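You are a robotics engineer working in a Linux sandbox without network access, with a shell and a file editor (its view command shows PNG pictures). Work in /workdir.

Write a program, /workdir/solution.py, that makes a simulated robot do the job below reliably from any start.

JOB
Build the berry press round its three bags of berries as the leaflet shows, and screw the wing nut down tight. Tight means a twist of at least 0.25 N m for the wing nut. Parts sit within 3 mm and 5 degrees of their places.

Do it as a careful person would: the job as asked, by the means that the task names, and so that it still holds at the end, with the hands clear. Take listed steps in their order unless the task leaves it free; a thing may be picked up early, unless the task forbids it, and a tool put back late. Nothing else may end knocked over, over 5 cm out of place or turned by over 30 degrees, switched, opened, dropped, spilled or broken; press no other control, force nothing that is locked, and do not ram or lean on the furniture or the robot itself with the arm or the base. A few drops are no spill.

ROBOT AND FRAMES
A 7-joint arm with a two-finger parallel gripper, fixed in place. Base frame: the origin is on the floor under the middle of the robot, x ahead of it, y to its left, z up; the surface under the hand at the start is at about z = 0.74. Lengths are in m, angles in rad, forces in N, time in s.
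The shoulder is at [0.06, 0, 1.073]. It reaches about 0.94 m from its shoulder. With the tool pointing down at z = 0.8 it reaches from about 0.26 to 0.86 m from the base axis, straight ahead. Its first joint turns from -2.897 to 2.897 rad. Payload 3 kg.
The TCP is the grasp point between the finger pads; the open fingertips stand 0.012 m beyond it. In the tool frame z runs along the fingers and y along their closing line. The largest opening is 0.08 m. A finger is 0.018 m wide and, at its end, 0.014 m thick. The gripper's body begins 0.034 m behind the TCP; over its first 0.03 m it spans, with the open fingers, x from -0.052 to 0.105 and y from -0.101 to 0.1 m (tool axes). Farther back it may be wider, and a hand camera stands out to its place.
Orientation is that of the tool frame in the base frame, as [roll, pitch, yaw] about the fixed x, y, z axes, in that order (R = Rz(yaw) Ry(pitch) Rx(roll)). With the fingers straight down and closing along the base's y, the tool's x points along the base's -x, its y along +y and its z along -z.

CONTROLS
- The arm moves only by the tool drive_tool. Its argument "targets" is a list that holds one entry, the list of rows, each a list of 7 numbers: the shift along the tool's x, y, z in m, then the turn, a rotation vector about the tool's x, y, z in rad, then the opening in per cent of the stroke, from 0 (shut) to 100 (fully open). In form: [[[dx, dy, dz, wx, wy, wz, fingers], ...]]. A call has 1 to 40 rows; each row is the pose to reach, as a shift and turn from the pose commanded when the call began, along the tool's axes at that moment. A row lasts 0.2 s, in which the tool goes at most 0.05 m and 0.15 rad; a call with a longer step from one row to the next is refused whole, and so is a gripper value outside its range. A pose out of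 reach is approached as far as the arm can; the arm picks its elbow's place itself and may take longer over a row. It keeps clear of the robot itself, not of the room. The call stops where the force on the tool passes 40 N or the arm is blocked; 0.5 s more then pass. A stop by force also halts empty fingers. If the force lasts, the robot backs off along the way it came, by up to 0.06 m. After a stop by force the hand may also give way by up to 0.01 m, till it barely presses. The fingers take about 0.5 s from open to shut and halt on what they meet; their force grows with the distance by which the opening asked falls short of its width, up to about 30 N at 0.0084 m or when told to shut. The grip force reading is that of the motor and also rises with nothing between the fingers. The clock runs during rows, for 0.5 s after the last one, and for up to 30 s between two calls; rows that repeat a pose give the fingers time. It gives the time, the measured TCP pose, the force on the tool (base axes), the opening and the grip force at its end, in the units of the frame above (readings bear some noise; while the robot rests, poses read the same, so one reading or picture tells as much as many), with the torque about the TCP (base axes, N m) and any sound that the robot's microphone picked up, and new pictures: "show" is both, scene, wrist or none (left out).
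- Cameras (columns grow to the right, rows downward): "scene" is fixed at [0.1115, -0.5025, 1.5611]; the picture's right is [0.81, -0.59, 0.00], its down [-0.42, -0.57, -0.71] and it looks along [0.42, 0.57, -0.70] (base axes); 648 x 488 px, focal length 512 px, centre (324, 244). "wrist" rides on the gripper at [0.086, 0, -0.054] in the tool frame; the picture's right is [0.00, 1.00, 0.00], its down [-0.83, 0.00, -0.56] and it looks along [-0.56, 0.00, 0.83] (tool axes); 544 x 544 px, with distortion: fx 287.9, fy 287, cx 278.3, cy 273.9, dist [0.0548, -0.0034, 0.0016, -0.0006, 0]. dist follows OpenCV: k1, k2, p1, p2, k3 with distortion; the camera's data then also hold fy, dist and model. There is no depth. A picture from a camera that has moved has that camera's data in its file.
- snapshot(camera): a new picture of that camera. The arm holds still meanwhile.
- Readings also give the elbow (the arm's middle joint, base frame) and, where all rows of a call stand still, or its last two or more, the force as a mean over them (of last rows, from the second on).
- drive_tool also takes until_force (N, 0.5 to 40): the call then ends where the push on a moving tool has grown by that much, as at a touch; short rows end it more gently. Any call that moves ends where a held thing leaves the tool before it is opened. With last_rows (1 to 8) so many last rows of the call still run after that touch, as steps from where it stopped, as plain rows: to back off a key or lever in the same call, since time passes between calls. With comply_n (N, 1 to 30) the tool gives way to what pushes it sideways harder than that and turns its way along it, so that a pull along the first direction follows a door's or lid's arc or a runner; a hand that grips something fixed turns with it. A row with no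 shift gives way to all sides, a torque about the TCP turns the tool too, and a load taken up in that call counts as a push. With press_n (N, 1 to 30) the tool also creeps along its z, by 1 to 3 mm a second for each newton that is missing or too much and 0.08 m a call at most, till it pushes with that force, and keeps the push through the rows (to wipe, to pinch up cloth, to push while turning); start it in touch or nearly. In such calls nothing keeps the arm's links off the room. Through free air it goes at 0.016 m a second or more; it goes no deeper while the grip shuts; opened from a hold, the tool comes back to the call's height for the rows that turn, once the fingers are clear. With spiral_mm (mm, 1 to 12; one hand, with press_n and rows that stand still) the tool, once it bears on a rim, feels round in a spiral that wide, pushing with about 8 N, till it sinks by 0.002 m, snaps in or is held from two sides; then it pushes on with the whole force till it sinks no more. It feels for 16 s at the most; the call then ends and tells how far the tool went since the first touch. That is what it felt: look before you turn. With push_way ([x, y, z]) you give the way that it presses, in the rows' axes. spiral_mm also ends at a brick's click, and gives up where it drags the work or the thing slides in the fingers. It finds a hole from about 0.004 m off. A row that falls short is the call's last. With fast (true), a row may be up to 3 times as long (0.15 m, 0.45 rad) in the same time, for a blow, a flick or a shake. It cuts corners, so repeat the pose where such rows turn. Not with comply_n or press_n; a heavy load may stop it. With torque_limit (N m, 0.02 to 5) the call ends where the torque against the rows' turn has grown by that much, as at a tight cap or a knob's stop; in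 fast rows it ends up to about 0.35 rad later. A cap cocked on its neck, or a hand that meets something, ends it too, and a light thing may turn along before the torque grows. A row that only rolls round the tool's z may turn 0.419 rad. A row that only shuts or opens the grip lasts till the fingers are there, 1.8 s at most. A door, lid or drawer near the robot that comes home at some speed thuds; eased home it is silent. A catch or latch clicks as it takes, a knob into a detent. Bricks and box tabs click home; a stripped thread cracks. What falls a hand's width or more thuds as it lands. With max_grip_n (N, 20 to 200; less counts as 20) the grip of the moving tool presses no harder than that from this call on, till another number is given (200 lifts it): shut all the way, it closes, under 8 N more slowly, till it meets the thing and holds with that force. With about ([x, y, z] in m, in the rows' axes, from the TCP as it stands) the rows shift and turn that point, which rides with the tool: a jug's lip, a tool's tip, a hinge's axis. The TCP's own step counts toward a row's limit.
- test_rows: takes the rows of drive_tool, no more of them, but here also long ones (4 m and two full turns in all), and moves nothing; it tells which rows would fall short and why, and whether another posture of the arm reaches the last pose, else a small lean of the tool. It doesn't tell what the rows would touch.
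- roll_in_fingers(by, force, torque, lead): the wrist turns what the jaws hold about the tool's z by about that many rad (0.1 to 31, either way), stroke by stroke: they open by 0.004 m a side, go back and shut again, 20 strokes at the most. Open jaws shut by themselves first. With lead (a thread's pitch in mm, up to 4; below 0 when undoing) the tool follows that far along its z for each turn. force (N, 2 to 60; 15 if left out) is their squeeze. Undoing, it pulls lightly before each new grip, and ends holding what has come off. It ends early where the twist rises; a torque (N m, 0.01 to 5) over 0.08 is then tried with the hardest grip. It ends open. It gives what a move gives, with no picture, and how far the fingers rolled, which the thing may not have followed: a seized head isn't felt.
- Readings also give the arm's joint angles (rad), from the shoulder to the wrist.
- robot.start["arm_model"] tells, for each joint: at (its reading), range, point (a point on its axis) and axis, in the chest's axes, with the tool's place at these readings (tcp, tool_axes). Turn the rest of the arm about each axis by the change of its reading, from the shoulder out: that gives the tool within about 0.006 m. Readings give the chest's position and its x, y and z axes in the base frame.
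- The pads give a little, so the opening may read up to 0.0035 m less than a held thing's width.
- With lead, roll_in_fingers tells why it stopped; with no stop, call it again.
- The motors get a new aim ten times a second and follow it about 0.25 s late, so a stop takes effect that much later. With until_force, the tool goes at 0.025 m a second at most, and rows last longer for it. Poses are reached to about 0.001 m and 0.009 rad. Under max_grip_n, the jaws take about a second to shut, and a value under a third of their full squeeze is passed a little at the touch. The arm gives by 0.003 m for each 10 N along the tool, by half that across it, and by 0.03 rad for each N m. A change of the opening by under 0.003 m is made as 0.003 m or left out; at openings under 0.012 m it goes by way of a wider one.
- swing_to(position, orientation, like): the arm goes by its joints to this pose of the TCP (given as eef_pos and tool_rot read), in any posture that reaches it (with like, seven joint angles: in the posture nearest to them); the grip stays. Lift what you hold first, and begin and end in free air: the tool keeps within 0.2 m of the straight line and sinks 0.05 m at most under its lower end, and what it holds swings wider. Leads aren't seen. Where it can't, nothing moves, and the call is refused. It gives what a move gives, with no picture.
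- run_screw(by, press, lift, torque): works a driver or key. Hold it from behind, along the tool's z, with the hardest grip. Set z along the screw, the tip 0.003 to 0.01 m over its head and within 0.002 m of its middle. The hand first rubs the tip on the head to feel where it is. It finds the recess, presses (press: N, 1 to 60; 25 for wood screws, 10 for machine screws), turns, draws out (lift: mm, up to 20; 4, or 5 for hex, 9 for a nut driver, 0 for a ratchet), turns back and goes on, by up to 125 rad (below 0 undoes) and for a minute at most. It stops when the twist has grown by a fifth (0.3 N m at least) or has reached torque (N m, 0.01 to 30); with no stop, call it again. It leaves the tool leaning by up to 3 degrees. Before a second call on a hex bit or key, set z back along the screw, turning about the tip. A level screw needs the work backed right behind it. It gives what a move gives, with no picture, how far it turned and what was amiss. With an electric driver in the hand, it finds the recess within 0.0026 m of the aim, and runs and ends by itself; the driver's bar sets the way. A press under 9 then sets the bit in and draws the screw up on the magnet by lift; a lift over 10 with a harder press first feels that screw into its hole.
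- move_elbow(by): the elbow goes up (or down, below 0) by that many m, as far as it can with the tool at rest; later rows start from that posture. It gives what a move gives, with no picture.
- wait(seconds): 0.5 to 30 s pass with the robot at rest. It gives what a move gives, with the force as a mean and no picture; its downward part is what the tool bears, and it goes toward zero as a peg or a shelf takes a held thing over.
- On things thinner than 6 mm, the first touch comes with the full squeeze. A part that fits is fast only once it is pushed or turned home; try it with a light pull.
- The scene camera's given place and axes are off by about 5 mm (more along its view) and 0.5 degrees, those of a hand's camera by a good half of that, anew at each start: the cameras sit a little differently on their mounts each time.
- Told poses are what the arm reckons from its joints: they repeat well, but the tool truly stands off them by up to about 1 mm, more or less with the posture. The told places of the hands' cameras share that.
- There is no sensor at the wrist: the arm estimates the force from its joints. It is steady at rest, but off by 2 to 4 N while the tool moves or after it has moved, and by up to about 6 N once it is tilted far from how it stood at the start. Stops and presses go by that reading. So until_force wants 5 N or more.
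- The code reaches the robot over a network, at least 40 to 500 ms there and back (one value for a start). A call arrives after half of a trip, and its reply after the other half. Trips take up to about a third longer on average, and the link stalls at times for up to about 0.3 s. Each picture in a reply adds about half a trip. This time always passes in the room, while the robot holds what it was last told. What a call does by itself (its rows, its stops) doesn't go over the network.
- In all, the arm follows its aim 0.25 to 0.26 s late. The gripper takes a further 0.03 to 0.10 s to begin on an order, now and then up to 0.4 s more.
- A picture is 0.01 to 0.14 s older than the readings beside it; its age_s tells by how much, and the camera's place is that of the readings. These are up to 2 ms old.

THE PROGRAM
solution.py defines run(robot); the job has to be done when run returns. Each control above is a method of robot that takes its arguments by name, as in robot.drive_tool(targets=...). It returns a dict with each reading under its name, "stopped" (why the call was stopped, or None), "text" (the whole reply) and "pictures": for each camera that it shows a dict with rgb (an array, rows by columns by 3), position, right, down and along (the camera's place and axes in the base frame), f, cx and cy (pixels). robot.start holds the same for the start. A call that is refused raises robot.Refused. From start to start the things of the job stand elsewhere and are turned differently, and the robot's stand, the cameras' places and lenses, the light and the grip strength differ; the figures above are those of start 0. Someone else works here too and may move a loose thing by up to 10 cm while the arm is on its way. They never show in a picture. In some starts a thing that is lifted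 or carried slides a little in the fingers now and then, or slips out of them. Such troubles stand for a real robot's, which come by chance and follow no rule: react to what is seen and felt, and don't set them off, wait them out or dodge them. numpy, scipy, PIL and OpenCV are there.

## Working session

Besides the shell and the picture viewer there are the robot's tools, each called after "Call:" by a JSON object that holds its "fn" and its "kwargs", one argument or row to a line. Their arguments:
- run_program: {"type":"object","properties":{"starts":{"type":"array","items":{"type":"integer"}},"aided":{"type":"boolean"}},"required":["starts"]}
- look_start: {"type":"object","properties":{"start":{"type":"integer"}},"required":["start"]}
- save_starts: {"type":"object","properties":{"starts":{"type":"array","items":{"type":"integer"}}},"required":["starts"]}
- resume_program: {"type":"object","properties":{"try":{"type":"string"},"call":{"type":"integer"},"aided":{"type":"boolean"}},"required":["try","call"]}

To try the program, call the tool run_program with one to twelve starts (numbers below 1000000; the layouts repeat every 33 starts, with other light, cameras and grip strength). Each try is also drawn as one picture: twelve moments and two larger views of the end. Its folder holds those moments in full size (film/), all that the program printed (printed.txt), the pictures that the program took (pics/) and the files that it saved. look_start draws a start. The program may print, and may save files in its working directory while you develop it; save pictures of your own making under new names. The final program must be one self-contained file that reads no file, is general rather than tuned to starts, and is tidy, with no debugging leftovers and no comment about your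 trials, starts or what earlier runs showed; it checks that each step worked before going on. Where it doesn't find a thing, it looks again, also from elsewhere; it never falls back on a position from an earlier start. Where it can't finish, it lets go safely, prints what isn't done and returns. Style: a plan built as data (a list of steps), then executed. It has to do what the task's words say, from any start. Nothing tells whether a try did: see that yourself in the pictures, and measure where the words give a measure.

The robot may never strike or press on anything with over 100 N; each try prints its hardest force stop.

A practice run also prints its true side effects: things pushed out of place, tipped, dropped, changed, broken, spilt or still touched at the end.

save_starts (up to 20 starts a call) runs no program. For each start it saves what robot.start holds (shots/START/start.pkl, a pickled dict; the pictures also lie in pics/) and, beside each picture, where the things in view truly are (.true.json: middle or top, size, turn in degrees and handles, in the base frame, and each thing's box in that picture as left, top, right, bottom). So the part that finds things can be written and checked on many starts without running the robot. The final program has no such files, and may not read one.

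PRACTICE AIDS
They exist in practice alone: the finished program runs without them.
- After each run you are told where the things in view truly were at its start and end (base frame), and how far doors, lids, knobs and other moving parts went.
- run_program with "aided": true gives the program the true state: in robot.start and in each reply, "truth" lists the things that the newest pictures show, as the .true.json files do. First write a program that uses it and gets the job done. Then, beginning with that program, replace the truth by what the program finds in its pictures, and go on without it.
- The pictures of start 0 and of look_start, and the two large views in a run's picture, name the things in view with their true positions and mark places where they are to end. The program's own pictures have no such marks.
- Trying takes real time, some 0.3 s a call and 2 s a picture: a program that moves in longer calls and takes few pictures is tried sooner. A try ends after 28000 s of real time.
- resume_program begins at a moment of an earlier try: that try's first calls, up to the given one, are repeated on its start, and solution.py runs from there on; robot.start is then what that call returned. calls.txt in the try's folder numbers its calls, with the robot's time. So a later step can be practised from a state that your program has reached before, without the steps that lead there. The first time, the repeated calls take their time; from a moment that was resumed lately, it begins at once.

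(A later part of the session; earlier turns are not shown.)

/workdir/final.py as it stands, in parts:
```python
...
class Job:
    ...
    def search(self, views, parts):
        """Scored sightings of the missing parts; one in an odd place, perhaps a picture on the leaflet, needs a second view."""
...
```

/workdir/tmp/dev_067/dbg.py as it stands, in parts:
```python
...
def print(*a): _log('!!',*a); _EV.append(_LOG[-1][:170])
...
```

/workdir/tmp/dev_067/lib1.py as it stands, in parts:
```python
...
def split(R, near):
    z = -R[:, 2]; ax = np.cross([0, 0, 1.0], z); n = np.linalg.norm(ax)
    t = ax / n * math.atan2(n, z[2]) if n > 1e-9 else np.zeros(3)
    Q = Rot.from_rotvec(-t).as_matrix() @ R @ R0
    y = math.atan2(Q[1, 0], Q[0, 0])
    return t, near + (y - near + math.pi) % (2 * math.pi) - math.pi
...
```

Call:
{"fn": "run_program", "kwargs": {
  "starts": [185,186,187,188,189,190,191,192,193,194,195,196]
}}

```text
start 185: the program ran to its end; ended at 729 s after 398 calls; force stops 0; side effects: none; picture: runs/067_start185/film.png
truly, at the start (base frame, m): berry press pan middle [0.588, 0.207, 0.837], turned 4.0 degrees; muslin berry bag middle [0.702, 0.592, 0.783], turned -92.0 degrees; muslin berry bag middle [0.698, 0.502, 0.783], turned -92.0 degrees; muslin berry bag middle [0.695, 0.413, 0.783], turned -92.0 degrees; press stave middle [0.522, 0.609, 0.801], turned -92.0 degrees; press stave middle [0.52, 0.559, 0.801], turned -92.0 degrees; press stave middle [0.518, 0.509, 0.801], turned -92.0 degrees; press stave middle [0.517, 0.459, 0.801], turned -92.0 degrees; press stave middle [0.515, 0.409, 0.801], turned -92.0 degrees; press stave middle [0.607, 0.606, 0.801], turned -92.0 degrees; press stave middle [0.605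, 0.556, 0.801], turned -92.0 degrees; press stave middle [0.603, 0.506, 0.801], turned -92.0 degrees; press stave middle [0.601, 0.456, 0.801], turned -92.0 degrees; press stave middle [0.6, 0.406, 0.801], turned -92.0 degrees; basket hoop middle [0.625, -0.08, 0.754], turned -83.0 degrees; pressing board middle [0.464, -0.082, 0.758], turned -83.0 degrees
truly, at the end (base frame, m): berry press pan middle [0.588, 0.207, 0.837], turned 4.0 degrees; muslin berry bag middle [0.618, 0.206, 0.815], turned 62.0 degrees; muslin berry bag middle [0.584, 0.256, 0.815], turned -118.0 degrees; muslin berry bag middle [0.559, 0.203, 0.815], turned -18.0 degrees; press stave middle [0.519, 0.239, 0.833], turned -14.0 degrees; press stave middle [0.55, 0.163, 0.833], turned -122.0 degrees; press stave middle [0.652, 0.248, 0.833], turned -158.0 degrees; press stave middle [0.632, 0.168, 0.833], turned 130.0 degrees; press stave middle [0.592, 0.152, 0.833], turned -86.0 degrees; press stave middle [0.522, 0.196, 0.833], turned -158.0 degrees; press stave middle [0.542, 0.275, 0.833], turned -50.0 degrees; press stave middle [0.583, 0.292, 0.833], turned -86.0 degrees; press stave middle [0.624, 0.281, 0.833], turned -122.0 degrees; press stave middle [0.655, 0.205, 0.833], turned -14.0 degrees; basket hoop middle [0.625, -0.08, 0.754], turned -83.0 degrees; pressing board middle [0.464, -0.082, 0.758], turned -83.0 degrees
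[123 254s] !! stand stave 2 in its socket: the stave slipped out of the fingers
[177 339s] !! DROP stave up 132 aside 1
[177 339s] !! stand stave 4 in its socket: the stave slipped out of the fingers
[232 428s] !! DROP stave up 157 aside 34
[232 428s] !! stand stave 6 in its socket: the stave slipped out of the fingers
[398 729s] !! The press is built and the wing nut is tight.
cpu 58

start 186: the program ran to its end; ended at 1456 s after 581 calls; force stops 0; side effects: none; picture: runs/067_start186/film.png
truly, at the start (base frame, m): berry press pan middle [0.552, 0.148, 0.837], turned -82.0 degrees; muslin berry bag middle [0.697, 0.542, 0.783], turned -93.0 degrees; muslin berry bag middle [0.693, 0.452, 0.783], turned -93.0 degrees; muslin berry bag middle [0.688, 0.362, 0.783], turned -93.0 degrees; press stave middle [0.518, 0.561, 0.801], turned -93.0 degrees; press stave middle [0.515, 0.511, 0.801], turned -93.0 degrees; press stave middle [0.513, 0.461, 0.801], turned -93.0 degrees; press stave middle [0.51, 0.411, 0.801], turned -93.0 degrees; press stave middle [0.508, 0.361, 0.801], turned -93.0 degrees; press stave middle [0.603, 0.557, 0.801], turned -93.0 degrees; press stave middle [0.6, 0.507, 0.801], turned -93.0 degrees; press stave middle [0.598, 0.457, 0.801], turned -93.0 degrees; press stave middle [0.595, 0.407, 0.801], turned -93.0 degrees; press stave middle [0.593, 0.357, 0.801], turned -93.0 degrees; basket hoop middle [0.634, -0.168, 0.754], turned -103.0 degrees; pressing board middle [0.482, -0.116, 0.758], turned -103.0 degrees
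truly, at the end (base frame, m): berry press pan middle [0.552, 0.148, 0.837], turned -82.0 degrees; muslin berry bag middle [0.555, 0.117, 0.815], turned -15.0 degrees; muslin berry bag middle [0.601, 0.156, 0.815], turned 170.0 degrees; muslin berry bag middle [0.545, 0.178, 0.815], turned -14.0 degrees; press stave middle [0.536, 0.213, 0.833], turned -63.0 degrees; press stave middle [0.63, 0.118, 0.833], turned -28.0 degrees; press stave middle [0.598, 0.088, 0.833], turned -63.0 degrees; press stave middle [0.517, 0.101, 0.833], turned -135.0 degrees; press stave middle [0.498, 0.14, 0.833], turned -171.0 degrees; press stave middle [0.617, 0.199, 0.833], turned -136.0 degrees; press stave middle [0.637, 0.161, 0.833], turned -171.0 degrees; press stave middle [0.505, 0.183, 0.834], turned 153.0 degrees; press stave middle [0.556, 0.081, 0.833], turned -99.0 degrees; press stave middle [0.579, 0.219, 0.833], turned -100.0 degrees; basket hoop middle [0.634, -0.168, 0.754], turned -103.0 degrees; pressing board middle [0.482, -0.116, 0.758], turned -103.0 degrees
[384 732s] !! stand stave 9 in its socket: the hand cannot get at the fallen stave
[440 917s] !! stand stave 10 in its socket: the stave is not where it was seen
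[468 1018s] !! stand stave 10 in its socket: no stave is to be seen
[492 1144s] !! stand stave 10 in its socket: the fallen stave slipped out of the fingers
[522 1246s] !! stand stave 10 in its socket: no stave is to be seen
[581 1456s] !! The press is built and the wing nut is tight.
cpu 564

start 187: the program ran to its end; ended at 1187 s after 559 calls; force stops 0; side effects: none; picture: runs/067_start187/film.png
truly, at the start (base frame, m): berry press pan middle [0.686, 0.08, 0.837], turned -93.0 degrees; muslin berry bag middle [0.771, 0.457, 0.783], turned -87.0 degrees; muslin berry bag middle [0.777, 0.367, 0.783], turned -87.0 degrees; muslin berry bag middle [0.782, 0.277, 0.783], turned -87.0 degrees; press stave middle [0.591, 0.456, 0.801], turned -87.0 degrees; press stave middle [0.594, 0.406, 0.801], turned -87.0 degrees; press stave middle [0.597, 0.356, 0.801], turned -87.0 degrees; press stave middle [0.6, 0.306, 0.801], turned -87.0 degrees; press stave middle [0.603, 0.256, 0.801], turned -87.0 degrees; press stave middle [0.676, 0.461, 0.801], turned -87.0 degrees; press stave middle [0.679, 0.411, 0.801], turned -87.0 degrees; press stave middle [0.682, 0.361, 0.801], turned -87.0 degrees; press stave middle [0.685, 0.311, 0.801], turned -87.0 degrees; press stave middle [0.688, 0.261, 0.801], turned -87.0 degrees; basket hoop middle [0.745, -0.209, 0.754], turned -93.0 degrees; pressing board middle [0.587, -0.182, 0.758], turned -93.0 degrees
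truly, at the end (base frame, m): berry press pan middle [0.686, 0.08, 0.837], turned -93.0 degrees; muslin berry bag middle [0.678, 0.055, 0.803], turned -71.0 degrees; muslin berry bag middle [0.685, 0.11, 0.815], turned 109.0 degrees; muslin berry bag middle [0.735, 0.078, 0.815], turned 171.0 degrees; press stave middle [0.683, 0.147, 0.833], turned -75.0 degrees; press stave middle [0.756, 0.036, 0.833], turned -39.0 degrees; press stave middle [0.72, 0.012, 0.833], turned -75.0 degrees; press stave middle [0.677, 0.014, 0.833], turned -111.0 degrees; press stave middle [0.631, 0.083, 0.833], turned 177.0 degrees; press stave middle [0.642, 0.041, 0.834], turned -146.0 degrees; press stave middle [0.726, 0.145, 0.833], turned -111.0 degrees; press stave middle [0.76, 0.118, 0.833], turned -146.0 degrees; press stave middle [0.647, 0.124, 0.833], turned 142.0 degrees; press stave middle [0.771, 0.077, 0.833], turned -3.0 degrees; basket hoop middle [0.745, -0.209, 0.754], turned -93.0 degrees; pressing board middle [0.587, -0.182, 0.758], turned -93.0 degrees
[453 1009s] !! stand stave 8 in its socket: the stave slipped out of the fingers
[488 1064s] !! DROP stave up 108 aside 1
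[488 1064s] !! stand stave 9 in its socket: the stave slipped out of the fingers
[538 1155s] !! DROP stave up 125 aside 0
[538 1155s] !! stand stave 10 in its socket: the stave slipped out of the fingers
[559 1187s] !! The press is built and the wing nut is tight.
cpu 312

start 188: the program ran to its end; ended at 2524 s after 853 calls; force stops 0; side effects: none; picture: runs/067_start188/film.png
truly, at the start (base frame, m): berry press pan middle [0.582, 0.153, 0.837], turned -71.0 degrees; muslin berry bag middle [0.686, 0.544, 0.783], turned -95.0 degrees; muslin berry bag middle [0.678, 0.454, 0.783], turned -95.0 degrees; muslin berry bag middle [0.671, 0.364, 0.783], turned -95.0 degrees; press stave middle [0.507, 0.569, 0.801], turned -95.0 degrees; press stave middle [0.503, 0.519, 0.801], turned -95.0 degrees; press stave middle [0.499, 0.469, 0.801], turned -95.0 degrees; press stave middle [0.495, 0.419, 0.801], turned -95.0 degrees; press stave middle [0.491, 0.369, 0.801], turned -95.0 degrees; press stave middle [0.592, 0.562, 0.801], turned -95.0 degrees; press stave middle [0.588, 0.512, 0.801], turned -95.0 degrees; press stave middle [0.584, 0.462, 0.801], turned -95.0 degrees; press stave middle [0.579, 0.412, 0.801], turned -95.0 degrees; press stave middle [0.575, 0.362, 0.801], turned -95.0 degrees; basket hoop middle [0.634, -0.13, 0.754], turned -82.0 degrees; pressing board middle [0.473, -0.137, 0.758], turned -82.0 degrees
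truly, at the end (base frame, m): berry press pan middle [0.582, 0.153, 0.837], turned -71.0 degrees; muslin berry bag middle [0.591, 0.124, 0.815], turned -12.0 degrees; muslin berry bag middle [0.629, 0.169, 0.815], turned -39.0 degrees; muslin berry bag middle [0.57, 0.182, 0.815], turned 24.0 degrees; press stave middle [0.662, 0.18, 0.833], turned -161.0 degrees; press stave middle [0.636, 0.215, 0.833], turned 55.0 degrees; press stave middle [0.597, 0.088, 0.833], turned -89.0 degrees; press stave middle [0.595, 0.227, 0.833], turned -90.0 degrees; press stave middle [0.53, 0.136, 0.833], turned -162.0 degrees; press stave middle [0.663, 0.137, 0.833], turned -18.0 degrees; press stave middle [0.555, 0.214, 0.833], turned -53.0 degrees; press stave middle [0.638, 0.102, 0.833], turned -53.0 degrees; press stave middle [0.529, 0.178, 0.834], turned -17.0 degrees; press stave middle [0.556, 0.1, 0.833], turned -125.0 degrees; basket hoop middle [0.634, -0.13, 0.754], turned -82.0 degrees; pressing board middle [0.473, -0.137, 0.758], turned -82.0 degrees
[530 1383s] !! stand stave 8 in its socket: the stave is not where it was seen
[566 1532s] !! stand stave 8 in its socket: the stave is not where it was seen
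[674 1903s] !! stand stave 9 in its socket: the stave is not where it was seen
[704 2008s] !! stand stave 9 in its socket: no stave is to be seen
[800 2351s] !! stand stave 10 in its socket: no stave is to be seen
[853 2524s] !! The press is built and the wing nut is tight.
cpu 1198

start 189: the program ran to its end; ended at 1603 s after 581 calls; force stops 0; side effects: none; picture: runs/067_start189/film.png
truly, at the start (base frame, m): berry press pan middle [0.606, 0.242, 0.837], turned -171.0 degrees; muslin berry bag middle [0.694, 0.643, 0.783], turned -90.0 degrees; muslin berry bag middle [0.694, 0.553, 0.783], turned -90.0 degrees; muslin berry bag middle [0.695, 0.463, 0.783], turned -90.0 degrees; press stave middle [0.514, 0.653, 0.801], turned -90.0 degrees; press stave middle [0.514, 0.603, 0.801], turned -90.0 degrees; press stave middle [0.514, 0.553, 0.801], turned -90.0 degrees; press stave middle [0.514, 0.503, 0.801], turned -90.0 degrees; press stave middle [0.515, 0.453, 0.801], turned -90.0 degrees; press stave middle [0.599, 0.653, 0.801], turned -90.0 degrees; press stave middle [0.599, 0.603, 0.801], turned -90.0 degrees; press stave middle [0.599, 0.553, 0.801], turned -90.0 degrees; press stave middle [0.599, 0.503, 0.801], turned -90.0 degrees; press stave middle [0.6, 0.453, 0.801], turned -90.0 degrees; basket hoop middle [0.644, -0.037, 0.754], turned -94.0 degrees; pressing board middle [0.486, -0.007, 0.758], turned -94.0 degrees
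truly, at the end (base frame, m): berry press pan middle [0.606, 0.242, 0.837], turned -171.0 degrees; muslin berry bag middle [0.635, 0.25, 0.815], turned -21.0 degrees; press stave middle [0.64, 0.29, 0.833], turned -117.0 degrees; press stave middle [0.597, 0.297, 0.833], turned -81.0 degrees; basket hoop middle [0.644, -0.037, 0.754], turned -94.0 degrees; pressing board middle [0.486, -0.007, 0.758], turned -94.0 degrees; pressing block middle [0.641, -0.174, 0.759], turned -94.0 degrees; thrust washer middle [0.556, -0.17, 0.755], turned -94.0 degrees; wing nut middle [0.472, -0.144, 0.76], turned -94.0 degrees; press staves tray middle [0.581, 0.553, 0.752], turned -90.0 degrees
[294 677s] !! stand stave 6 in its socket: the stave slipped out of the fingers
[393 905s] !! stand stave 9 in its socket: the stave is not where it was seen
[431 1078s] !! stand stave 9 in its socket: the stave is not where it was seen
[459 1190s] !! stand stave 9 in its socket: no stave is to be seen
[479 1313s] !! stand stave 9 in its socket: the stave is not where it was seen
[581 1603s] !! The press is built and the wing nut is tight.
cpu 383

start 190: the program ran to its end; ended at 1324 s after 534 calls; force stops 0; side effects: none; picture: runs/067_start190/film.png
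truly, at the start (base frame, m): berry press pan middle [0.583, 0.21, 0.837], turned 174.0 degrees; muslin berry bag middle [0.696, 0.601, 0.783], turned -90.0 degrees; muslin berry bag middle [0.695, 0.511, 0.783], turned -90.0 degrees; muslin berry bag middle [0.694, 0.421, 0.783], turned -90.0 degrees; press stave middle [0.516, 0.613, 0.801], turned -90.0 degrees; press stave middle [0.515, 0.563, 0.801], turned -90.0 degrees; press stave middle [0.515, 0.513, 0.801], turned -90.0 degrees; press stave middle [0.515, 0.463, 0.801], turned -90.0 degrees; press stave middle [0.514, 0.413, 0.801], turned -90.0 degrees; press stave middle [0.601, 0.612, 0.801], turned -90.0 degrees; press stave middle [0.6, 0.562, 0.801], turned -90.0 degrees; press stave middle [0.6, 0.512, 0.801], turned -90.0 degrees; press stave middle [0.6, 0.462, 0.801], turned -90.0 degrees; press stave middle [0.599, 0.412, 0.801], turned -90.0 degrees; basket hoop middle [0.644, -0.065, 0.754], turned -87.0 degrees; pressing board middle [0.483, -0.057, 0.758], turned -87.0 degrees
truly, at the end (base frame, m): berry press pan middle [0.583, 0.21, 0.837], turned 174.0 degrees; muslin berry bag middle [0.552, 0.213, 0.815], turned -125.0 degrees; muslin berry bag middle [0.578, 0.161, 0.815], turned 64.0 degrees; muslin berry bag middle [0.612, 0.209, 0.815], turned -13.0 degrees; press stave middle [0.574, 0.125, 0.833], turned -96.0 degrees; press stave middle [0.534, 0.143, 0.833], turned -132.0 degrees; press stave middle [0.517, 0.223, 0.833], turned -24.0 degrees; press stave middle [0.589, 0.264, 0.833], turned -96.0 degrees; press stave middle [0.65, 0.21, 0.833], turned 12.0 degrees; press stave middle [0.646, 0.167, 0.833], turned 156.0 degrees; press stave middle [0.617, 0.134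, 0.833], turned 120.0 degrees; press stave middle [0.513, 0.18, 0.833], turned -168.0 degrees; press stave middle [0.547, 0.255, 0.833], turned -60.0 degrees; press stave middle [0.628, 0.247, 0.833], turned -132.0 degrees; basket hoop middle [0.644, -0.065, 0.754], turned -87.0 degrees; pressing board middle [0.483, -0.057, 0.758], turned -87.0 degrees
[227 533s] !! stand stave 3 in its socket: the stave slipped out of the fingers
[290 672s] !! stand stave 5 in its socket: the stave is not where it was seen
[439 1057s] !! stand stave 10 in its socket: the fallen stave slipped out of the fingers
[467 1122s] !! stand stave 10 in its socket: the stave slipped out of the fingers
[475 1138s] !! stand stave 10 in its socket: the stave is not where it was seen
[534 1324s] !! The press is built and the wing nut is tight.
cpu 180

start 191: the program ran to its end; ended at 1746 s after 640 calls; force stops 0; side effects: none; picture: runs/067_start191/film.png
truly, at the start (base frame, m): berry press pan middle [0.569, 0.116, 0.837], turned -93.0 degrees; muslin berry bag middle [0.683, 0.482, 0.783], turned -92.0 degrees; muslin berry bag middle [0.68, 0.392, 0.783], turned -92.0 degrees; muslin berry bag middle [0.678, 0.302, 0.783], turned -92.0 degrees; press stave middle [0.503, 0.497, 0.801], turned -92.0 degrees; press stave middle [0.501, 0.447, 0.801], turned -92.0 degrees; press stave middle [0.5, 0.397, 0.801], turned -92.0 degrees; press stave middle [0.499, 0.347, 0.801], turned -92.0 degrees; press stave middle [0.497, 0.297, 0.801], turned -92.0 degrees; press stave middle [0.588, 0.495, 0.801], turned -92.0 degrees; press stave middle [0.586, 0.445, 0.801], turned -92.0 degrees; press stave middle [0.585, 0.395, 0.801], turned -92.0 degrees; press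 stave middle [0.584, 0.345, 0.801], turned -92.0 degrees; press stave middle [0.582, 0.295, 0.801], turned -92.0 degrees; basket hoop middle [0.658, -0.148, 0.754], turned -86.0 degrees; pressing board middle [0.498, -0.141, 0.758], turned -86.0 degrees
truly, at the end (base frame, m): berry press pan middle [0.569, 0.116, 0.837], turned -93.0 degrees; muslin berry bag middle [0.569, 0.146, 0.815], turned -6.0 degrees; muslin berry bag middle [0.567, 0.086, 0.815], turned 35.0 degrees; muslin berry bag middle [0.619, 0.113, 0.815], turned -35.0 degrees; press stave middle [0.639, 0.071, 0.833], turned -39.0 degrees; press stave middle [0.603, 0.048, 0.833], turned -75.0 degrees; press stave middle [0.526, 0.077, 0.833], turned -147.0 degrees; press stave middle [0.515, 0.119, 0.833], turned -3.0 degrees; press stave middle [0.571, 0.258, 0.758], turned -92.0 degrees; press stave middle [0.643, 0.153, 0.833], turned -147.0 degrees; press stave middle [0.654, 0.112, 0.833], turned -3.0 degrees; press stave middle [0.609, 0.181, 0.833], turned -111.0 degrees; press stave middle [0.56, 0.05, 0.833], turned -111.0 degrees; press stave middle [0.566, 0.183, 0.833], turned 105.0 degrees; basket hoop middle [0.658, -0.148, 0.754], turned -86.0 degrees; pressing board middle [0.498, -0.141, 0.758], turned -86.0 degrees
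[580 1496s] !! stand stave 10 in its socket: the fingers missed the fallen stave
[588 1513s] !! stand stave 10 in its socket: the fingers missed the fallen stave
[588 1513s] !! stand stave 10 in its socket: the hand cannot get at the fallen stave
[618 1622s] !! stand stave 10 in its socket: no stave is to be seen
[639 1744s] !! stand stave 10 in its socket: the fingers missed the fallen stave
[640 1746s] !! Not done: stand stave 10 in its socket; leave the staves' tray where it stood
cpu 633

start 192: the program ran to its end; ended at 546 s after 319 calls; force stops 0; side effects: none; picture: runs/067_start192/film.png
truly, at the start (base frame, m): berry press pan middle [0.604, 0.121, 0.837], turned -90.0 degrees; muslin berry bag middle [0.741, 0.499, 0.783], turned -89.0 degrees; muslin berry bag middle [0.743, 0.409, 0.783], turned -89.0 degrees; muslin berry bag middle [0.745, 0.319, 0.783], turned -89.0 degrees; press stave middle [0.561, 0.505, 0.801], turned -89.0 degrees; press stave middle [0.562, 0.455, 0.801], turned -89.0 degrees; press stave middle [0.563, 0.405, 0.801], turned -89.0 degrees; press stave middle [0.564, 0.355, 0.801], turned -89.0 degrees; press stave middle [0.566, 0.305, 0.801], turned -89.0 degrees; press stave middle [0.646, 0.507, 0.801], turned -89.0 degrees; press stave middle [0.647, 0.457, 0.801], turned -89.0 degrees; press stave middle [0.648, 0.407, 0.801], turned -89.0 degrees; press stave middle [0.649, 0.357, 0.801], turned -89.0 degrees; press stave middle [0.651, 0.307, 0.801], turned -89.0 degrees; basket hoop middle [0.679, -0.207, 0.754], turned -96.0 degrees; pressing board middle [0.522, -0.173, 0.758], turned -96.0 degrees
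truly, at the end (base frame, m): berry press pan middle [0.604, 0.121, 0.837], turned -90.0 degrees; muslin berry bag middle [0.603, 0.09, 0.815], turned -29.0 degrees; muslin berry bag middle [0.653, 0.122, 0.815], turned 152.0 degrees; muslin berry bag middle [0.601, 0.151, 0.815], turned 72.0 degrees; press stave middle [0.676, 0.162, 0.833], turned -144.0 degrees; press stave middle [0.676, 0.08, 0.833], turned -36.0 degrees; press stave middle [0.598, 0.054, 0.833], turned -108.0 degrees; press stave middle [0.563, 0.079, 0.833], turned -144.0 degrees; press stave middle [0.549, 0.121, 0.833], turned -180.0 degrees; press stave middle [0.562, 0.162, 0.833], turned -36.0 degrees; press stave middle [0.597, 0.187, 0.833], turned -71.0 degrees; press stave middle [0.641, 0.187, 0.833], turned -108.0 degrees; press stave middle [0.689, 0.121, 0.833], turned 0.0 degrees; press stave middle [0.641, 0.054, 0.833], turned -72.0 degrees; basket hoop middle [0.679, -0.207, 0.754], turned -96.0 degrees; pressing board middle [0.522, -0.173, 0.758], turned -96.0 degrees
[131 253s] !! DROP stave up 125 aside 1
[131 253s] !! stand stave 2 in its socket: the stave slipped out of the fingers
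[221 393s] !! DROP stave up 90 aside 0
[221 393s] !! stand stave 6 in its socket: the stave slipped out of the fingers
[229 404s] !! stand stave 6 in its socket: the stave slipped out of the fingers
[319 546s] !! The press is built and the wing nut is tight.
cpu 40

start 193: the program ran to its end; ended at 1399 s after 566 calls; force stops 0; side effects: none; picture: runs/067_start193/film.png
truly, at the start (base frame, m): berry press pan middle [0.617, 0.149, 0.837], turned -88.0 degrees; muslin berry bag middle [0.726, 0.574, 0.783], turned -82.0 degrees; muslin berry bag middle [0.738, 0.485, 0.783], turned -82.0 degrees; muslin berry bag middle [0.75, 0.396, 0.783], turned -82.0 degrees; press stave middle [0.546, 0.56, 0.801], turned -82.0 degrees; press stave middle [0.553, 0.51, 0.801], turned -82.0 degrees; press stave middle [0.56, 0.461, 0.801], turned -82.0 degrees; press stave middle [0.566, 0.411, 0.801], turned -82.0 degrees; press stave middle [0.573, 0.362, 0.801], turned -82.0 degrees; press stave middle [0.631, 0.571, 0.801], turned -82.0 degrees; press stave middle [0.637, 0.522, 0.801], turned -82.0 degrees; press stave middle [0.644, 0.472, 0.801], turned -82.0 degrees; press stave middle [0.651, 0.423, 0.801], turned -82.0 degrees; press stave middle [0.657, 0.373, 0.801], turned -82.0 degrees; basket hoop middle [0.707, -0.133, 0.754], turned -95.0 degrees; pressing board middle [0.549, -0.104, 0.758], turned -95.0 degrees
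truly, at the end (base frame, m): berry press pan middle [0.617, 0.149, 0.837], turned -88.0 degrees; muslin berry bag middle [0.615, 0.118, 0.815], turned -22.0 degrees; muslin berry bag middle [0.614, 0.178, 0.815], turned -70.0 degrees; muslin berry bag middle [0.666, 0.15, 0.815], turned 179.0 degrees; press stave middle [0.702, 0.151, 0.833], turned 2.0 degrees; press stave middle [0.69, 0.11, 0.833], turned -35.0 degrees; press stave middle [0.612, 0.082, 0.833], turned -106.0 degrees; press stave middle [0.574, 0.188, 0.833], turned 146.0 degrees; press stave middle [0.562, 0.147, 0.833], turned -178.0 degrees; press stave middle [0.652, 0.216, 0.833], turned -106.0 degrees; press stave middle [0.687, 0.192, 0.833], turned -142.0 degrees; press stave middle [0.656, 0.083, 0.833], turned -70.0 degrees; press stave middle [0.608, 0.215, 0.833], turned -70.0 degrees; press stave middle [0.576, 0.107, 0.833], turned 38.0 degrees; basket hoop middle [0.707, -0.133, 0.754], turned -95.0 degrees; pressing board middle [0.549, -0.104, 0.758], turned -95.0 degrees
[218 534s] !! DROP bag up 100 aside 0
[218 534s] !! stand bag 3 between the ribs: the bag slipped out of the fingers
[229 555s] !! DROP bag up 89 aside 0
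[229 555s] !! stand bag 3 between the ribs: the bag slipped out of the fingers
[354 807s] !! stand stave 5 in its socket: the stave is not where it was seen
[566 1398s] !! The press is built and the wing nut is tight.
cpu 263

start 194: the program ran to its end; ended at 844 s after 400 calls; force stops 0; side effects: none; picture: runs/067_start194/film.png
truly, at the start (base frame, m): berry press pan middle [0.59, 0.122, 0.837], turned -90.0 degrees; muslin berry bag middle [0.682, 0.512, 0.783], turned -86.0 degrees; muslin berry bag middle [0.688, 0.422, 0.783], turned -86.0 degrees; muslin berry bag middle [0.694, 0.332, 0.783], turned -86.0 degrees; press stave middle [0.502, 0.51, 0.801], turned -86.0 degrees; press stave middle [0.505, 0.46, 0.801], turned -86.0 degrees; press stave middle [0.508, 0.411, 0.801], turned -86.0 degrees; press stave middle [0.511, 0.361, 0.801], turned -86.0 degrees; press stave middle [0.515, 0.311, 0.801], turned -86.0 degrees; press stave middle [0.586, 0.516, 0.801], turned -86.0 degrees; press stave middle [0.59, 0.466, 0.801], turned -86.0 degrees; press stave middle [0.593, 0.416, 0.801], turned -86.0 degrees; press stave middle [0.596, 0.366, 0.801], turned -86.0 degrees; press stave middle [0.599, 0.316, 0.801], turned -86.0 degrees; basket hoop middle [0.647, -0.186, 0.754], turned -96.0 degrees; pressing board middle [0.493, -0.141, 0.758], turned -96.0 degrees
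truly, at the end (base frame, m): berry press pan middle [0.59, 0.122, 0.837], turned -90.0 degrees; muslin berry bag middle [0.589, 0.092, 0.815], turned 14.0 degrees; muslin berry bag middle [0.64, 0.122, 0.815], turned -56.0 degrees; muslin berry bag middle [0.586, 0.151, 0.815], turned 34.0 degrees; press stave middle [0.583, 0.189, 0.833], turned 108.0 degrees; press stave middle [0.662, 0.082, 0.833], turned -36.0 degrees; press stave middle [0.584, 0.056, 0.833], turned -108.0 degrees; press stave middle [0.548, 0.081, 0.833], turned -144.0 degrees; press stave middle [0.535, 0.122, 0.833], turned -180.0 degrees; press stave middle [0.548, 0.163, 0.833], turned -36.0 degrees; press stave middle [0.626, 0.189, 0.833], turned -107.0 degrees; press stave middle [0.661, 0.163, 0.833], turned -143.0 degrees; press stave middle [0.675, 0.123, 0.833], turned 0.0 degrees; press stave middle [0.627, 0.056, 0.833], turned -72.0 degrees; basket hoop middle [0.647, -0.186, 0.754], turned -96.0 degrees; pressing board middle [0.493, -0.141, 0.758], turned -96.0 degrees
[229 448s] !! DROP stave up 78 aside 1
[229 448s] !! stand stave 7 in its socket: the stave slipped out of the fingers
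[269 523s] !! DROP stave up 77 aside 1
[269 523s] !! stand stave 8 in its socket: the stave slipped out of the fingers
[295 572s] !! stand stave 9 in its socket: the stave is not where it was seen
[400 844s] !! The press is built and the wing nut is tight.
cpu 97

start 195: the program ran to its end; ended at 893 s after 473 calls; force stops 0; side effects: none; picture: runs/067_start195/film.png
truly, at the start (base frame, m): berry press pan middle [0.603, 0.106, 0.837], turned 177.0 degrees; muslin berry bag middle [0.68, 0.516, 0.783], turned -83.0 degrees; muslin berry bag middle [0.691, 0.427, 0.783], turned -83.0 degrees; muslin berry bag middle [0.703, 0.338, 0.783], turned -83.0 degrees; press stave middle [0.5, 0.504, 0.801], turned -83.0 degrees; press stave middle [0.506, 0.454, 0.801], turned -83.0 degrees; press stave middle [0.513, 0.404, 0.801], turned -83.0 degrees; press stave middle [0.519, 0.355, 0.801], turned -83.0 degrees; press stave middle [0.525, 0.305, 0.801], turned -83.0 degrees; press stave middle [0.584, 0.514, 0.801], turned -83.0 degrees; press stave middle [0.591, 0.465, 0.801], turned -83.0 degrees; press stave middle [0.597, 0.415, 0.801], turned -83.0 degrees; press stave middle [0.603, 0.366, 0.801], turned -83.0 degrees; press stave middle [0.61, 0.316, 0.801], turned -83.0 degrees; basket hoop middle [0.655, -0.188, 0.754], turned -92.0 degrees; pressing board middle [0.496, -0.165, 0.758], turned -92.0 degrees
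truly, at the end (base frame, m): berry press pan middle [0.603, 0.106, 0.837], turned 177.0 degrees; muslin berry bag middle [0.573, 0.109, 0.815], turned -82.0 degrees; muslin berry bag middle [0.602, 0.057, 0.815], turned 48.0 degrees; muslin berry bag middle [0.633, 0.107, 0.815], turned -15.0 degrees; press stave middle [0.641, 0.033, 0.833], turned -57.0 degrees; press stave middle [0.558, 0.036, 0.833], turned -129.0 degrees; press stave middle [0.537, 0.116, 0.833], turned -20.0 degrees; press stave middle [0.67, 0.11, 0.833], turned -165.0 degrees; press stave middle [0.606, 0.161, 0.833], turned -93.0 degrees; press stave middle [0.668, 0.067, 0.833], turned -21.0 degrees; press stave middle [0.646, 0.146, 0.833], turned -129.0 degrees; press stave middle [0.599, 0.021, 0.833], turned -93.0 degrees; press stave middle [0.535, 0.073, 0.833], turned -165.0 degrees; press stave middle [0.564, 0.15, 0.833], turned -57.0 degrees; basket hoop middle [0.655, -0.188, 0.754], turned -92.0 degrees; pressing board middle [0.496, -0.165, 0.758], turned -92.0 degrees
[327 575s] !! DROP stave up 87 aside 1
[327 575s] !! stand stave 8 in its socket: the stave slipped out of the fingers
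[361 639s] !! stand stave 9 in its socket: the stave is not where it was seen
[409 778s] !! DROP stave up 67 aside 1
[409 778s] !! stand stave 9 in its socket: the stave slipped out of the fingers
[473 893s] !! The press is built and the wing nut is tight.
cpu 106

start 196: the program ran to its end; ended at 1286 s after 535 calls; force stops 0; side effects: none; picture: runs/067_start196/film.png
truly, at the start (base frame, m): berry press pan middle [0.594, 0.152, 0.837], turned -91.0 degrees; muslin berry bag middle [0.704, 0.54, 0.783], turned -94.0 degrees; muslin berry bag middle [0.698, 0.451, 0.783], turned -94.0 degrees; muslin berry bag middle [0.691, 0.361, 0.783], turned -94.0 degrees; press stave middle [0.525, 0.563, 0.801], turned -94.0 degrees; press stave middle [0.522, 0.513, 0.801], turned -94.0 degrees; press stave middle [0.518, 0.463, 0.801], turned -94.0 degrees; press stave middle [0.515, 0.414, 0.801], turned -94.0 degrees; press stave middle [0.511, 0.364, 0.801], turned -94.0 degrees; press stave middle [0.61, 0.557, 0.801], turned -94.0 degrees; press stave middle [0.606, 0.507, 0.801], turned -94.0 degrees; press stave middle [0.603, 0.457, 0.801], turned -94.0 degrees; press stave middle [0.599, 0.408, 0.801], turned -94.0 degrees; press stave middle [0.596, 0.358, 0.801], turned -94.0 degrees; basket hoop middle [0.621, -0.095, 0.754], turned -87.0 degrees; pressing board middle [0.46, -0.087, 0.758], turned -87.0 degrees
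truly, at the end (base frame, m): berry press pan middle [0.594, 0.152, 0.837], turned -91.0 degrees; muslin berry bag middle [0.591, 0.123, 0.815], turned -26.0 degrees; muslin berry bag middle [0.643, 0.152, 0.815], turned 155.0 degrees; muslin berry bag middle [0.592, 0.184, 0.815], turned 5.0 degrees; press stave middle [0.666, 0.192, 0.833], turned -145.0 degrees; press stave middle [0.679, 0.151, 0.833], turned -1.0 degrees; press stave middle [0.63, 0.085, 0.833], turned 107.0 degrees; press stave middle [0.552, 0.112, 0.833], turned -145.0 degrees; press stave middle [0.539, 0.153, 0.833], turned 179.0 degrees; press stave middle [0.588, 0.218, 0.833], turned -73.0 degrees; press stave middle [0.631, 0.218, 0.833], turned 71.0 degrees; press stave middle [0.553, 0.194, 0.833], turned -37.0 degrees; press stave middle [0.665, 0.11, 0.833], turned -37.0 degrees; press stave middle [0.586, 0.086, 0.833], turned -109.0 degrees; basket hoop middle [0.621, -0.095, 0.754], turned -87.0 degrees; pressing board middle [0.46, -0.087, 0.758], turned -87.0 degrees
[285 517s] !! stand stave 7 in its socket: the stave slipped out of the fingers
[303 553s] !! DROP stave up 109 aside 1
[303 553s] !! stand stave 7 in its socket: the stave slipped out of the fingers
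[331 605s] !! stand stave 8 in its socket: the hand cannot get at the stave
[477 1096s] !! stand stave 10 in its socket: no stave is to be seen
[535 1286s] !! The press is built and the wing nut is tight.
cpu 433
```

```bash
cd /workdir; for d in runs/067_*; do echo $d $(grep -c "DROP" $d/log.txt) drops $(grep -c "slipped" $d/log.txt) slips; done; grep -E "STEP|!!|took|stood|down|ring|track bag|  in " runs/067_start187/log.txt | cut -c1-150 | head -70
```

```text
runs/067_start185 3 drops 3 slips
runs/067_start186 6 drops 8 slips
runs/067_start187 6 drops 8 slips
runs/067_start188 6 drops 7 slips
runs/067_start189 6 drops 6 slips
runs/067_start190 6 drops 8 slips
runs/067_start191 6 drops 6 slips
runs/067_start192 4 drops 5 slips
runs/067_start193 6 drops 7 slips
runs/067_start194 4 drops 4 slips
runs/067_start195 5 drops 8 slips
runs/067_start196 6 drops 8 slips
[0 0s] STEP find the pan and the parts
[6 14s] STEP measure the pan and the camera
[16 47s] STEP stand bag 1 between the ribs
[28 72s] !! stand bag 1 between the ribs: the bag slipped out of the fingers
[36 84s]   took bag (771.5 454.9 813.0 y30.0 t21.0) gap 45.2
[38 94s] !! stand bag 1 between the ribs: the bag slipped out of the fingers
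[39 94s]   track bag  0.36 n 135 [1.9 0.8 0. ] [ 0. -0. -0.]
[39 94s] STEP stand bag 2 between the ribs
[53 136s] !! stand bag 2 between the ribs: the bag is not where it was seen
[67 178s]   took bag (782.3 277.0 813.0 y-40.0 t13.0) gap 45.1
[69 183s]   track bag held 0.71 n 125 [ 0.4 -0.  -0.8] [-0.2 -0.  -0. ]
[72 190s]   in (-0.3 -0.6 0.9 y-0.2 t0.3) F [2.0, 2.1, -0.1]
[76 195s]   track bag  0.79 n 136 [-0.1  0.1  0. ] [-0.  0. -0.]
[76 195s] STEP stand bag 3 between the ribs
[78 202s]   down True lying bag3 (739.2 463.5 744.0 y107.8 t0.0)
[86 215s]   took stave (678.9 410.9 861.0 y3.4 t0.0) gap 9.2
[95 229s] stood (539.0 455.0 744.0 y-37.2 t0.0)
[97 234s]   down True lying bag3 (739.2 464.1 744.0 y107.9 t0.0)
[105 247s]   took stave (676.0 460.9 861.0 y3.5 t0.0) gap 9.2
[114 261s] stood (543.9 355.2 744.0 y-37.2 t0.0)
[116 266s]   down True lying bag3 (739.3 463.5 744.0 y107.6 t0.0)
[124 283s] !! stand bag 3 between the ribs: the fingers missed the lying bag
[126 287s]   down True lying bag3 (739.5 463.7 744.0 y107.8 t0.0)
[134 305s] !! stand bag 3 between the ribs: the fingers missed the lying bag
[136 309s]   down True lying bag3 (739.1 463.9 744.0 y107.6 t0.0)
[141 324s] !! stand bag 3 between the ribs: the fingers missed the lying bag
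[141 324s] !! stand bag 3 between the ribs: the hand cannot get at the lying bag
[165 416s]   down True lying bag3 (739.4 463.0 744.0 y107.9 t0.0)
[170 430s]   took lying bag3 (737.7 463.4 770.6 y-46.6 t25.9) gap 60.2
[178 449s] stood (300.0 500.0 740.0 y160.0 t0.0)
[183 463s]   ring 0.92 (295.4 504.3 740.0 y166.5 t0.0)
[185 472s]   ring 0.22 (295.4 504.3 740.0 y-13.5 t0.0)
[185 472s]   down True lying bag2 (295.4 504.3 740.0 y166.5 t0.0)
[190 488s]   took lying bag2 (274.7 509.3 765.7 y166.5 t25.0) gap 45.4
[198 510s] stood (300.0 450.0 740.0 y-20.0 t0.0)
[206 523s]   took bag (300.3 450.0 809.0 y-20.0 t13.0) gap 45.4
[208 528s]   track bag held 0.70 n 124 [ 1.2  0.  -0.7] [-0.1 -0.3 -0. ]
[211 534s]   in (-0.4 -0.0 1.8 y-0.3 t0.3) F [1.7, 0.0, -2.5]
[215 538s]   track bag  0.68 n 80 [-0.2  0.7  0. ] [ 0. -0. -0.]
[215 538s] STEP stand stave 1 in its socket
[223 551s]   took stave (603.3 256.3 861.0 y3.2 t0.0) gap 9.2
[230 564s]   in (0.5 0.7 8.2 y0.1 t0.4) F [-0.2, 0.4, -0.3]
[237 575s] STEP stand stave 2 in its socket
[245 588s]   took stave (544.2 355.9 861.0 y-37.2 t0.0) gap 9.2
[253 602s]   in (0.0 0.3 6.1 y-0.1 t0.2) F [0.0, 0.2, -0.9]
[260 613s] STEP stand stave 3 in its socket
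[268 625s]   took stave (600.4 306.0 861.0 y3.5 t0.0) gap 9.2
[274 636s]   in (-0.2 0.1 6.9 y-0.0 t0.3) F [1.5, 0.6, -1.8]
[278 640s] STEP stand stave 4 in its socket
[294 668s]   took stave (684.9 311.4 861.0 y-176.2 t0.0) gap 9.2
[297 672s] !! DROP stave up 124 aside 1
[297 672s] !! stand stave 4 in its socket: the stave slipped out of the fingers
[307 686s]   took stave (597.1 355.9 861.0 y-176.6 t0.0) gap 9.2
[313 697s]   in (0.0 0.3 7.0 y-0.0 t0.2) F [1.6, -0.4, 0.9]
[317 701s] STEP stand stave 5 in its socket
[325 714s]   took stave (594.3 405.8 861.0 y-176.5 t0.0) gap 9.2
[330 724s]   in (-0.5 -0.6 7.1 y-0.1 t0.2) F [0.0, -0.7, -0.1]
[334 728s] STEP stand stave 6 in its socket
[343 743s]   took stave (688.0 261.4 861.0 y-176.1 t0.0) gap 9.2
[346 746s] !! DROP stave up 118 aside 1
[346 746s] !! stand stave 6 in its socket: the stave slipped out of the fingers
[356 761s]   took stave (687.5 261.2 861.0 y-176.5 t0.0) gap 9.2
[361 771s]   in (-0.5 0.1 6.5 y-0.1 t0.2) F [-0.1, -0.4, -0.9]
[365 775s] STEP stand stave 7 in its socket
[381 807s]   took stave (681.5 361.2 861.0 y-175.9 t0.0) gap 9.2
[387 818s]   in (0.1 -0.2 6.1 y0.0 t0.1) F [1.0, -0.6, -1.0]
[391 822s] STEP stand stave 8 in its socket
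[401 845s] !! stand stave 8 in its socket: the stave is not where it was seen
[437 988s]   took stave (538.8 455.3 861.0 y-37.0 t0.0) gap 9.2
[440 992s] !! DROP stave up 86 aside 0
```

View /workdir/runs/067_start187/film.png

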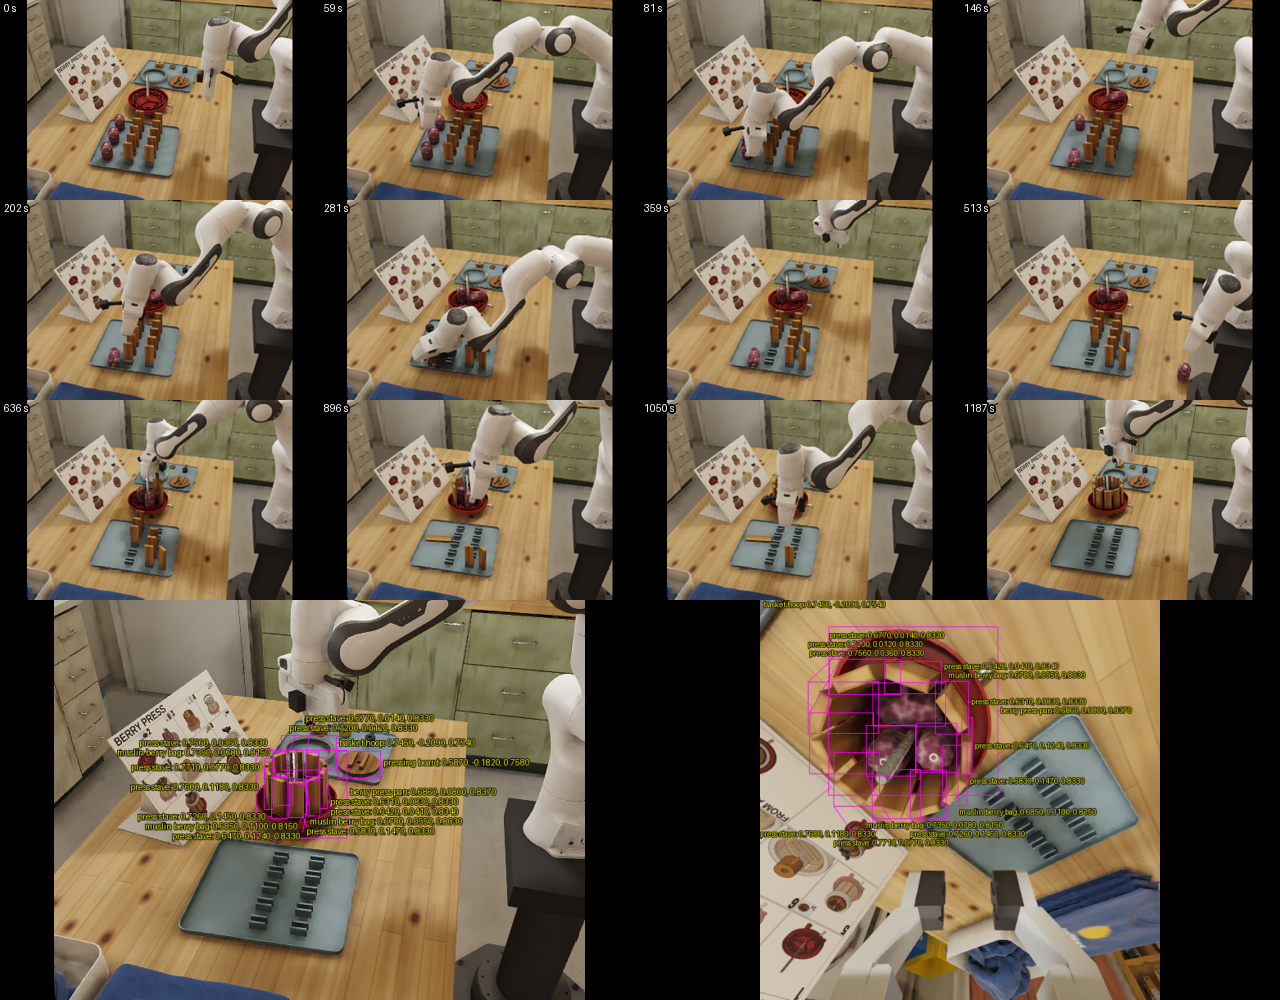

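```bash
cd /workdir; ls -l --time-style=full-iso runs/065_start173/film.png runs/065_start184/film.png runs/067_start185/film.png runs/067_start196/film.png | cut -c24-; python - <<'EOF'
import glob,re,collections,numpy as np
S=collections.defaultdict(list)
for f in sorted(glob.glob('runs/06[37]_*/log.txt')+glob.glob('runs/05[568]_*/log.txt')):
    L=open(f).read().split('\n')
    for i,l in enumerate(L):
        if ' STEP ' in l:
            for p in L[max(0,i-4):i][::-1]:
                m=re.search(r'track (bag|stave|hoop|board|block|washer|nut)  ([\d.]+) n (\d+)',p)
                if m: S[m[1]].append((float(m[2]),int(m[3]),f.split('/')[1])); break
                if ' STEP ' in p: break
for k,v in S.items(): print(k,len(v),'median',np.median([x[0] for x in v]),sorted(v)[:6])
EOF
```

```text
t 1670223 1970-01-01 00:00:00.000000000 +0000 runs/065_start173/film.png
t 1554999 1970-01-01 00:00:00.000000000 +0000 runs/065_start184/film.png
t 1572895 1970-01-01 00:00:00.000000000 +0000 runs/067_start185/film.png
t 1558037 1970-01-01 00:00:00.000000000 +0000 runs/067_start196/film.png
bag 151 median 0.74 [(0.36, 135, '067_start187'), (0.46, 83, '063_start168'), (0.56, 83, '056_start3'), (0.58, 91, '067_start188'), (0.6, 98, '055_start5'), (0.63, 136, '055_start4')]
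stave 486 median 0.83 [(0.66, 104, '067_start196'), (0.68, 101, '055_start7'), (0.69, 102, '055_start8'), (0.7, 100, '063_start161'), (0.7, 100, '067_start185'), (0.71, 101, '055_start8')]
hoop 22 median 0.91 [(0.84, 282, '063_start162'), (0.88, 320, '063_start172'), (0.89, 301, '055_start1'), (0.89, 306, '063_start171'), (0.9, 300, '063_start170'), (0.9, 319, '055_start8')]
board 22 median 0.86 [(0.84, 296, '055_start9'), (0.84, 296, '058_start153'), (0.84, 296, '063_start165'), (0.84, 296, '063_start170'), (0.85, 295, '055_start10'), (0.85, 295, '063_start161')]
block 22 median 0.85 [(0.78, 113, '063_start162'), (0.79, 113, '058_start157'), (0.82, 113, '063_start168'), (0.83, 112, '055_start10'), (0.83, 112, '055_start7'), (0.83, 113, '063_start166')]
washer 22 median 0.86 [(0.8, 57, '055_start6'), (0.83, 58, '063_start171'), (0.85, 57, '055_start2'), (0.85, 58, '063_start161'), (0.85, 58, '063_start163'), (0.85, 65, '055_start8')]
nut 37 median 0.83 [(0.67, 138, '058_start150'), (0.69, 131, '063_start172'), (0.7, 131, '063_start164'), (0.7, 132, '063_start161'), (0.73, 131, '063_start170'), (0.74, 144, '063_start163')]
```

```bash
cd /workdir; grep -E "!!|took|close|stop" runs/067_start191/log.txt | cut -c1-210 | tail -22; grep -E "track bag|stop|!!" runs/067_start187/log.txt | sed -n 1,10p | cut -c1-200
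```

```text
[516 1239s] !! stand stave 10 in its socket: the fingers missed the fallen stave
[520 1248s]   close True fallen stave (570.1 256.9 753.7 y148.6 t11.0) hand (550.2 272.3 835.3 y148.7 t12.4)
[522 1252s]   stop {'until_force': 10} [0.5528, 0.2711, 0.7825] F [0.6, 1.4, 4.1] T [0.0, 0.09, 0.36] gap 0.0451 stopped in row 8: touch; the commanded pose now lies on the row's line, as far along as the tool 
[524 1256s] !! stand stave 10 in its socket: the fingers missed the fallen stave
[524 1256s] !! stand stave 10 in its socket: the hand cannot get at the fallen stave
[552 1360s] !! stand stave 10 in its socket: no stave is to be seen
[568 1470s]   close True fallen stave (570.6 257.4 753.6 y148.6 t11.0) hand (551.1 273.6 837.3 y149.8 t18.2)
[570 1473s]   stop {'until_force': 10} [0.5533, 0.2714, 0.7826] F [1.1, 1.6, 2.4] T [0.0, -0.12, 0.09] gap 0.0448 stopped in row 8: touch; the commanded pose now lies on the row's line, as far along as the tool
[572 1478s] !! stand stave 10 in its socket: the fingers missed the fallen stave
[576 1487s]   close True fallen stave (570.5 257.3 753.8 y148.6 t10.8) hand (552.6 271.8 836.0 y148.7 t11.0)
[578 1491s]   stop {'until_force': 10} [0.553, 0.2725, 0.7824] F [1.1, 1.7, 3.9] T [0.05, -0.07, 0.05] gap 0.0448 stopped in row 8: touch; the commanded pose now lies on the row's line, as far along as the tool
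[580 1496s] !! stand stave 10 in its socket: the fingers missed the fallen stave
[584 1505s]   close True fallen stave (570.8 257.4 753.6 y148.6 t10.6) hand (552.2 271.7 835.9 y148.7 t10.7)
[586 1508s]   stop {'until_force': 10} [0.5526, 0.272, 0.7822] F [0.8, 1.1, 2.6] T [-0.08, -0.01, 0.03] gap 0.0448 stopped in row 8: touch; the commanded pose now lies on the row's line, as far along as the too
[588 1513s] !! stand stave 10 in its socket: the fingers missed the fallen stave
[588 1513s] !! stand stave 10 in its socket: the hand cannot get at the fallen stave
[592 1524s]   stop {'position': [0.47441169939082123, 0.2797551490285954, 1.153], 'orientation': [3.1415926535897927, 2.220446049250313e-16, -2.547797811410683], 'like': [0.5937948421791102, 0.2, 0.0, 1.8, 0.0,
[618 1622s] !! stand stave 10 in its socket: no stave is to be seen
[634 1732s]   close True fallen stave (570.4 257.2 753.7 y148.5 t11.4) hand (549.6 270.4 830.6 y148.4 t20.1)
[637 1739s]   stop {'until_force': 10} [0.5518, 0.2721, 0.7829] F [0.1, 0.7, 3.9] T [0.02, -0.34, 0.19] gap 0.0448 stopped in row 8: touch; the commanded pose now lies on the row's line, as far along as the too
[639 1744s] !! stand stave 10 in its socket: the fingers missed the fallen stave
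[640 1746s] !! Not done: stand stave 10 in its socket; leave the staves' tray where it stood
[18 49s]   stop {'position': [0.5569471812146296, 0.05516791715149305, 1.153], 'orientation': [-3.141592653589793, 2.220446049250313e-16, -3.0310317125509147], 'like': [0.11056094103887859, 0.2, 0.0, 
[28 70s]   stop {} [0.7713, 0.4567, 0.8375] F [-0.5, -0.5, -0.9] T [0.08, -0.16, 0.01] gap 0.0 stopped in row 3: the held thing left the tool; the commanded pose is now the measured one 
[28 72s] !! stand bag 1 between the ribs: the bag slipped out of the fingers
[38 92s]   stop {} [0.6823, 0.0513, 1.031] F [-0.1, 1.8, -0.2] T [0.06, -0.1, -0.07] gap 0.0 stopped in row 7: the held thing left the tool; the commanded pose is now the measured one 
[38 94s] !! stand bag 1 between the ribs: the bag slipped out of the fingers
[39 94s]   track bag  0.36 n 135 [1.9 0.8 0. ] [ 0. -0. -0.]
[53 136s] !! stand bag 2 between the ribs: the bag is not where it was seen
[69 183s]   track bag held 0.71 n 125 [ 0.4 -0.  -0.8] [-0.2 -0.  -0. ]
[72 187s]   stop {'until_force': 9.0} [0.7348, 0.0778, 0.8455] F [2.0, 2.1, -0.1] T [-0.17, 0.21, -0.21] gap 0.0451 stopped in row 11: touch; the commanded pose now lies on the row's line, as far alon
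[76 195s]   track bag  0.79 n 136 [-0.1  0.1  0. ] [-0.  0. -0.]
```

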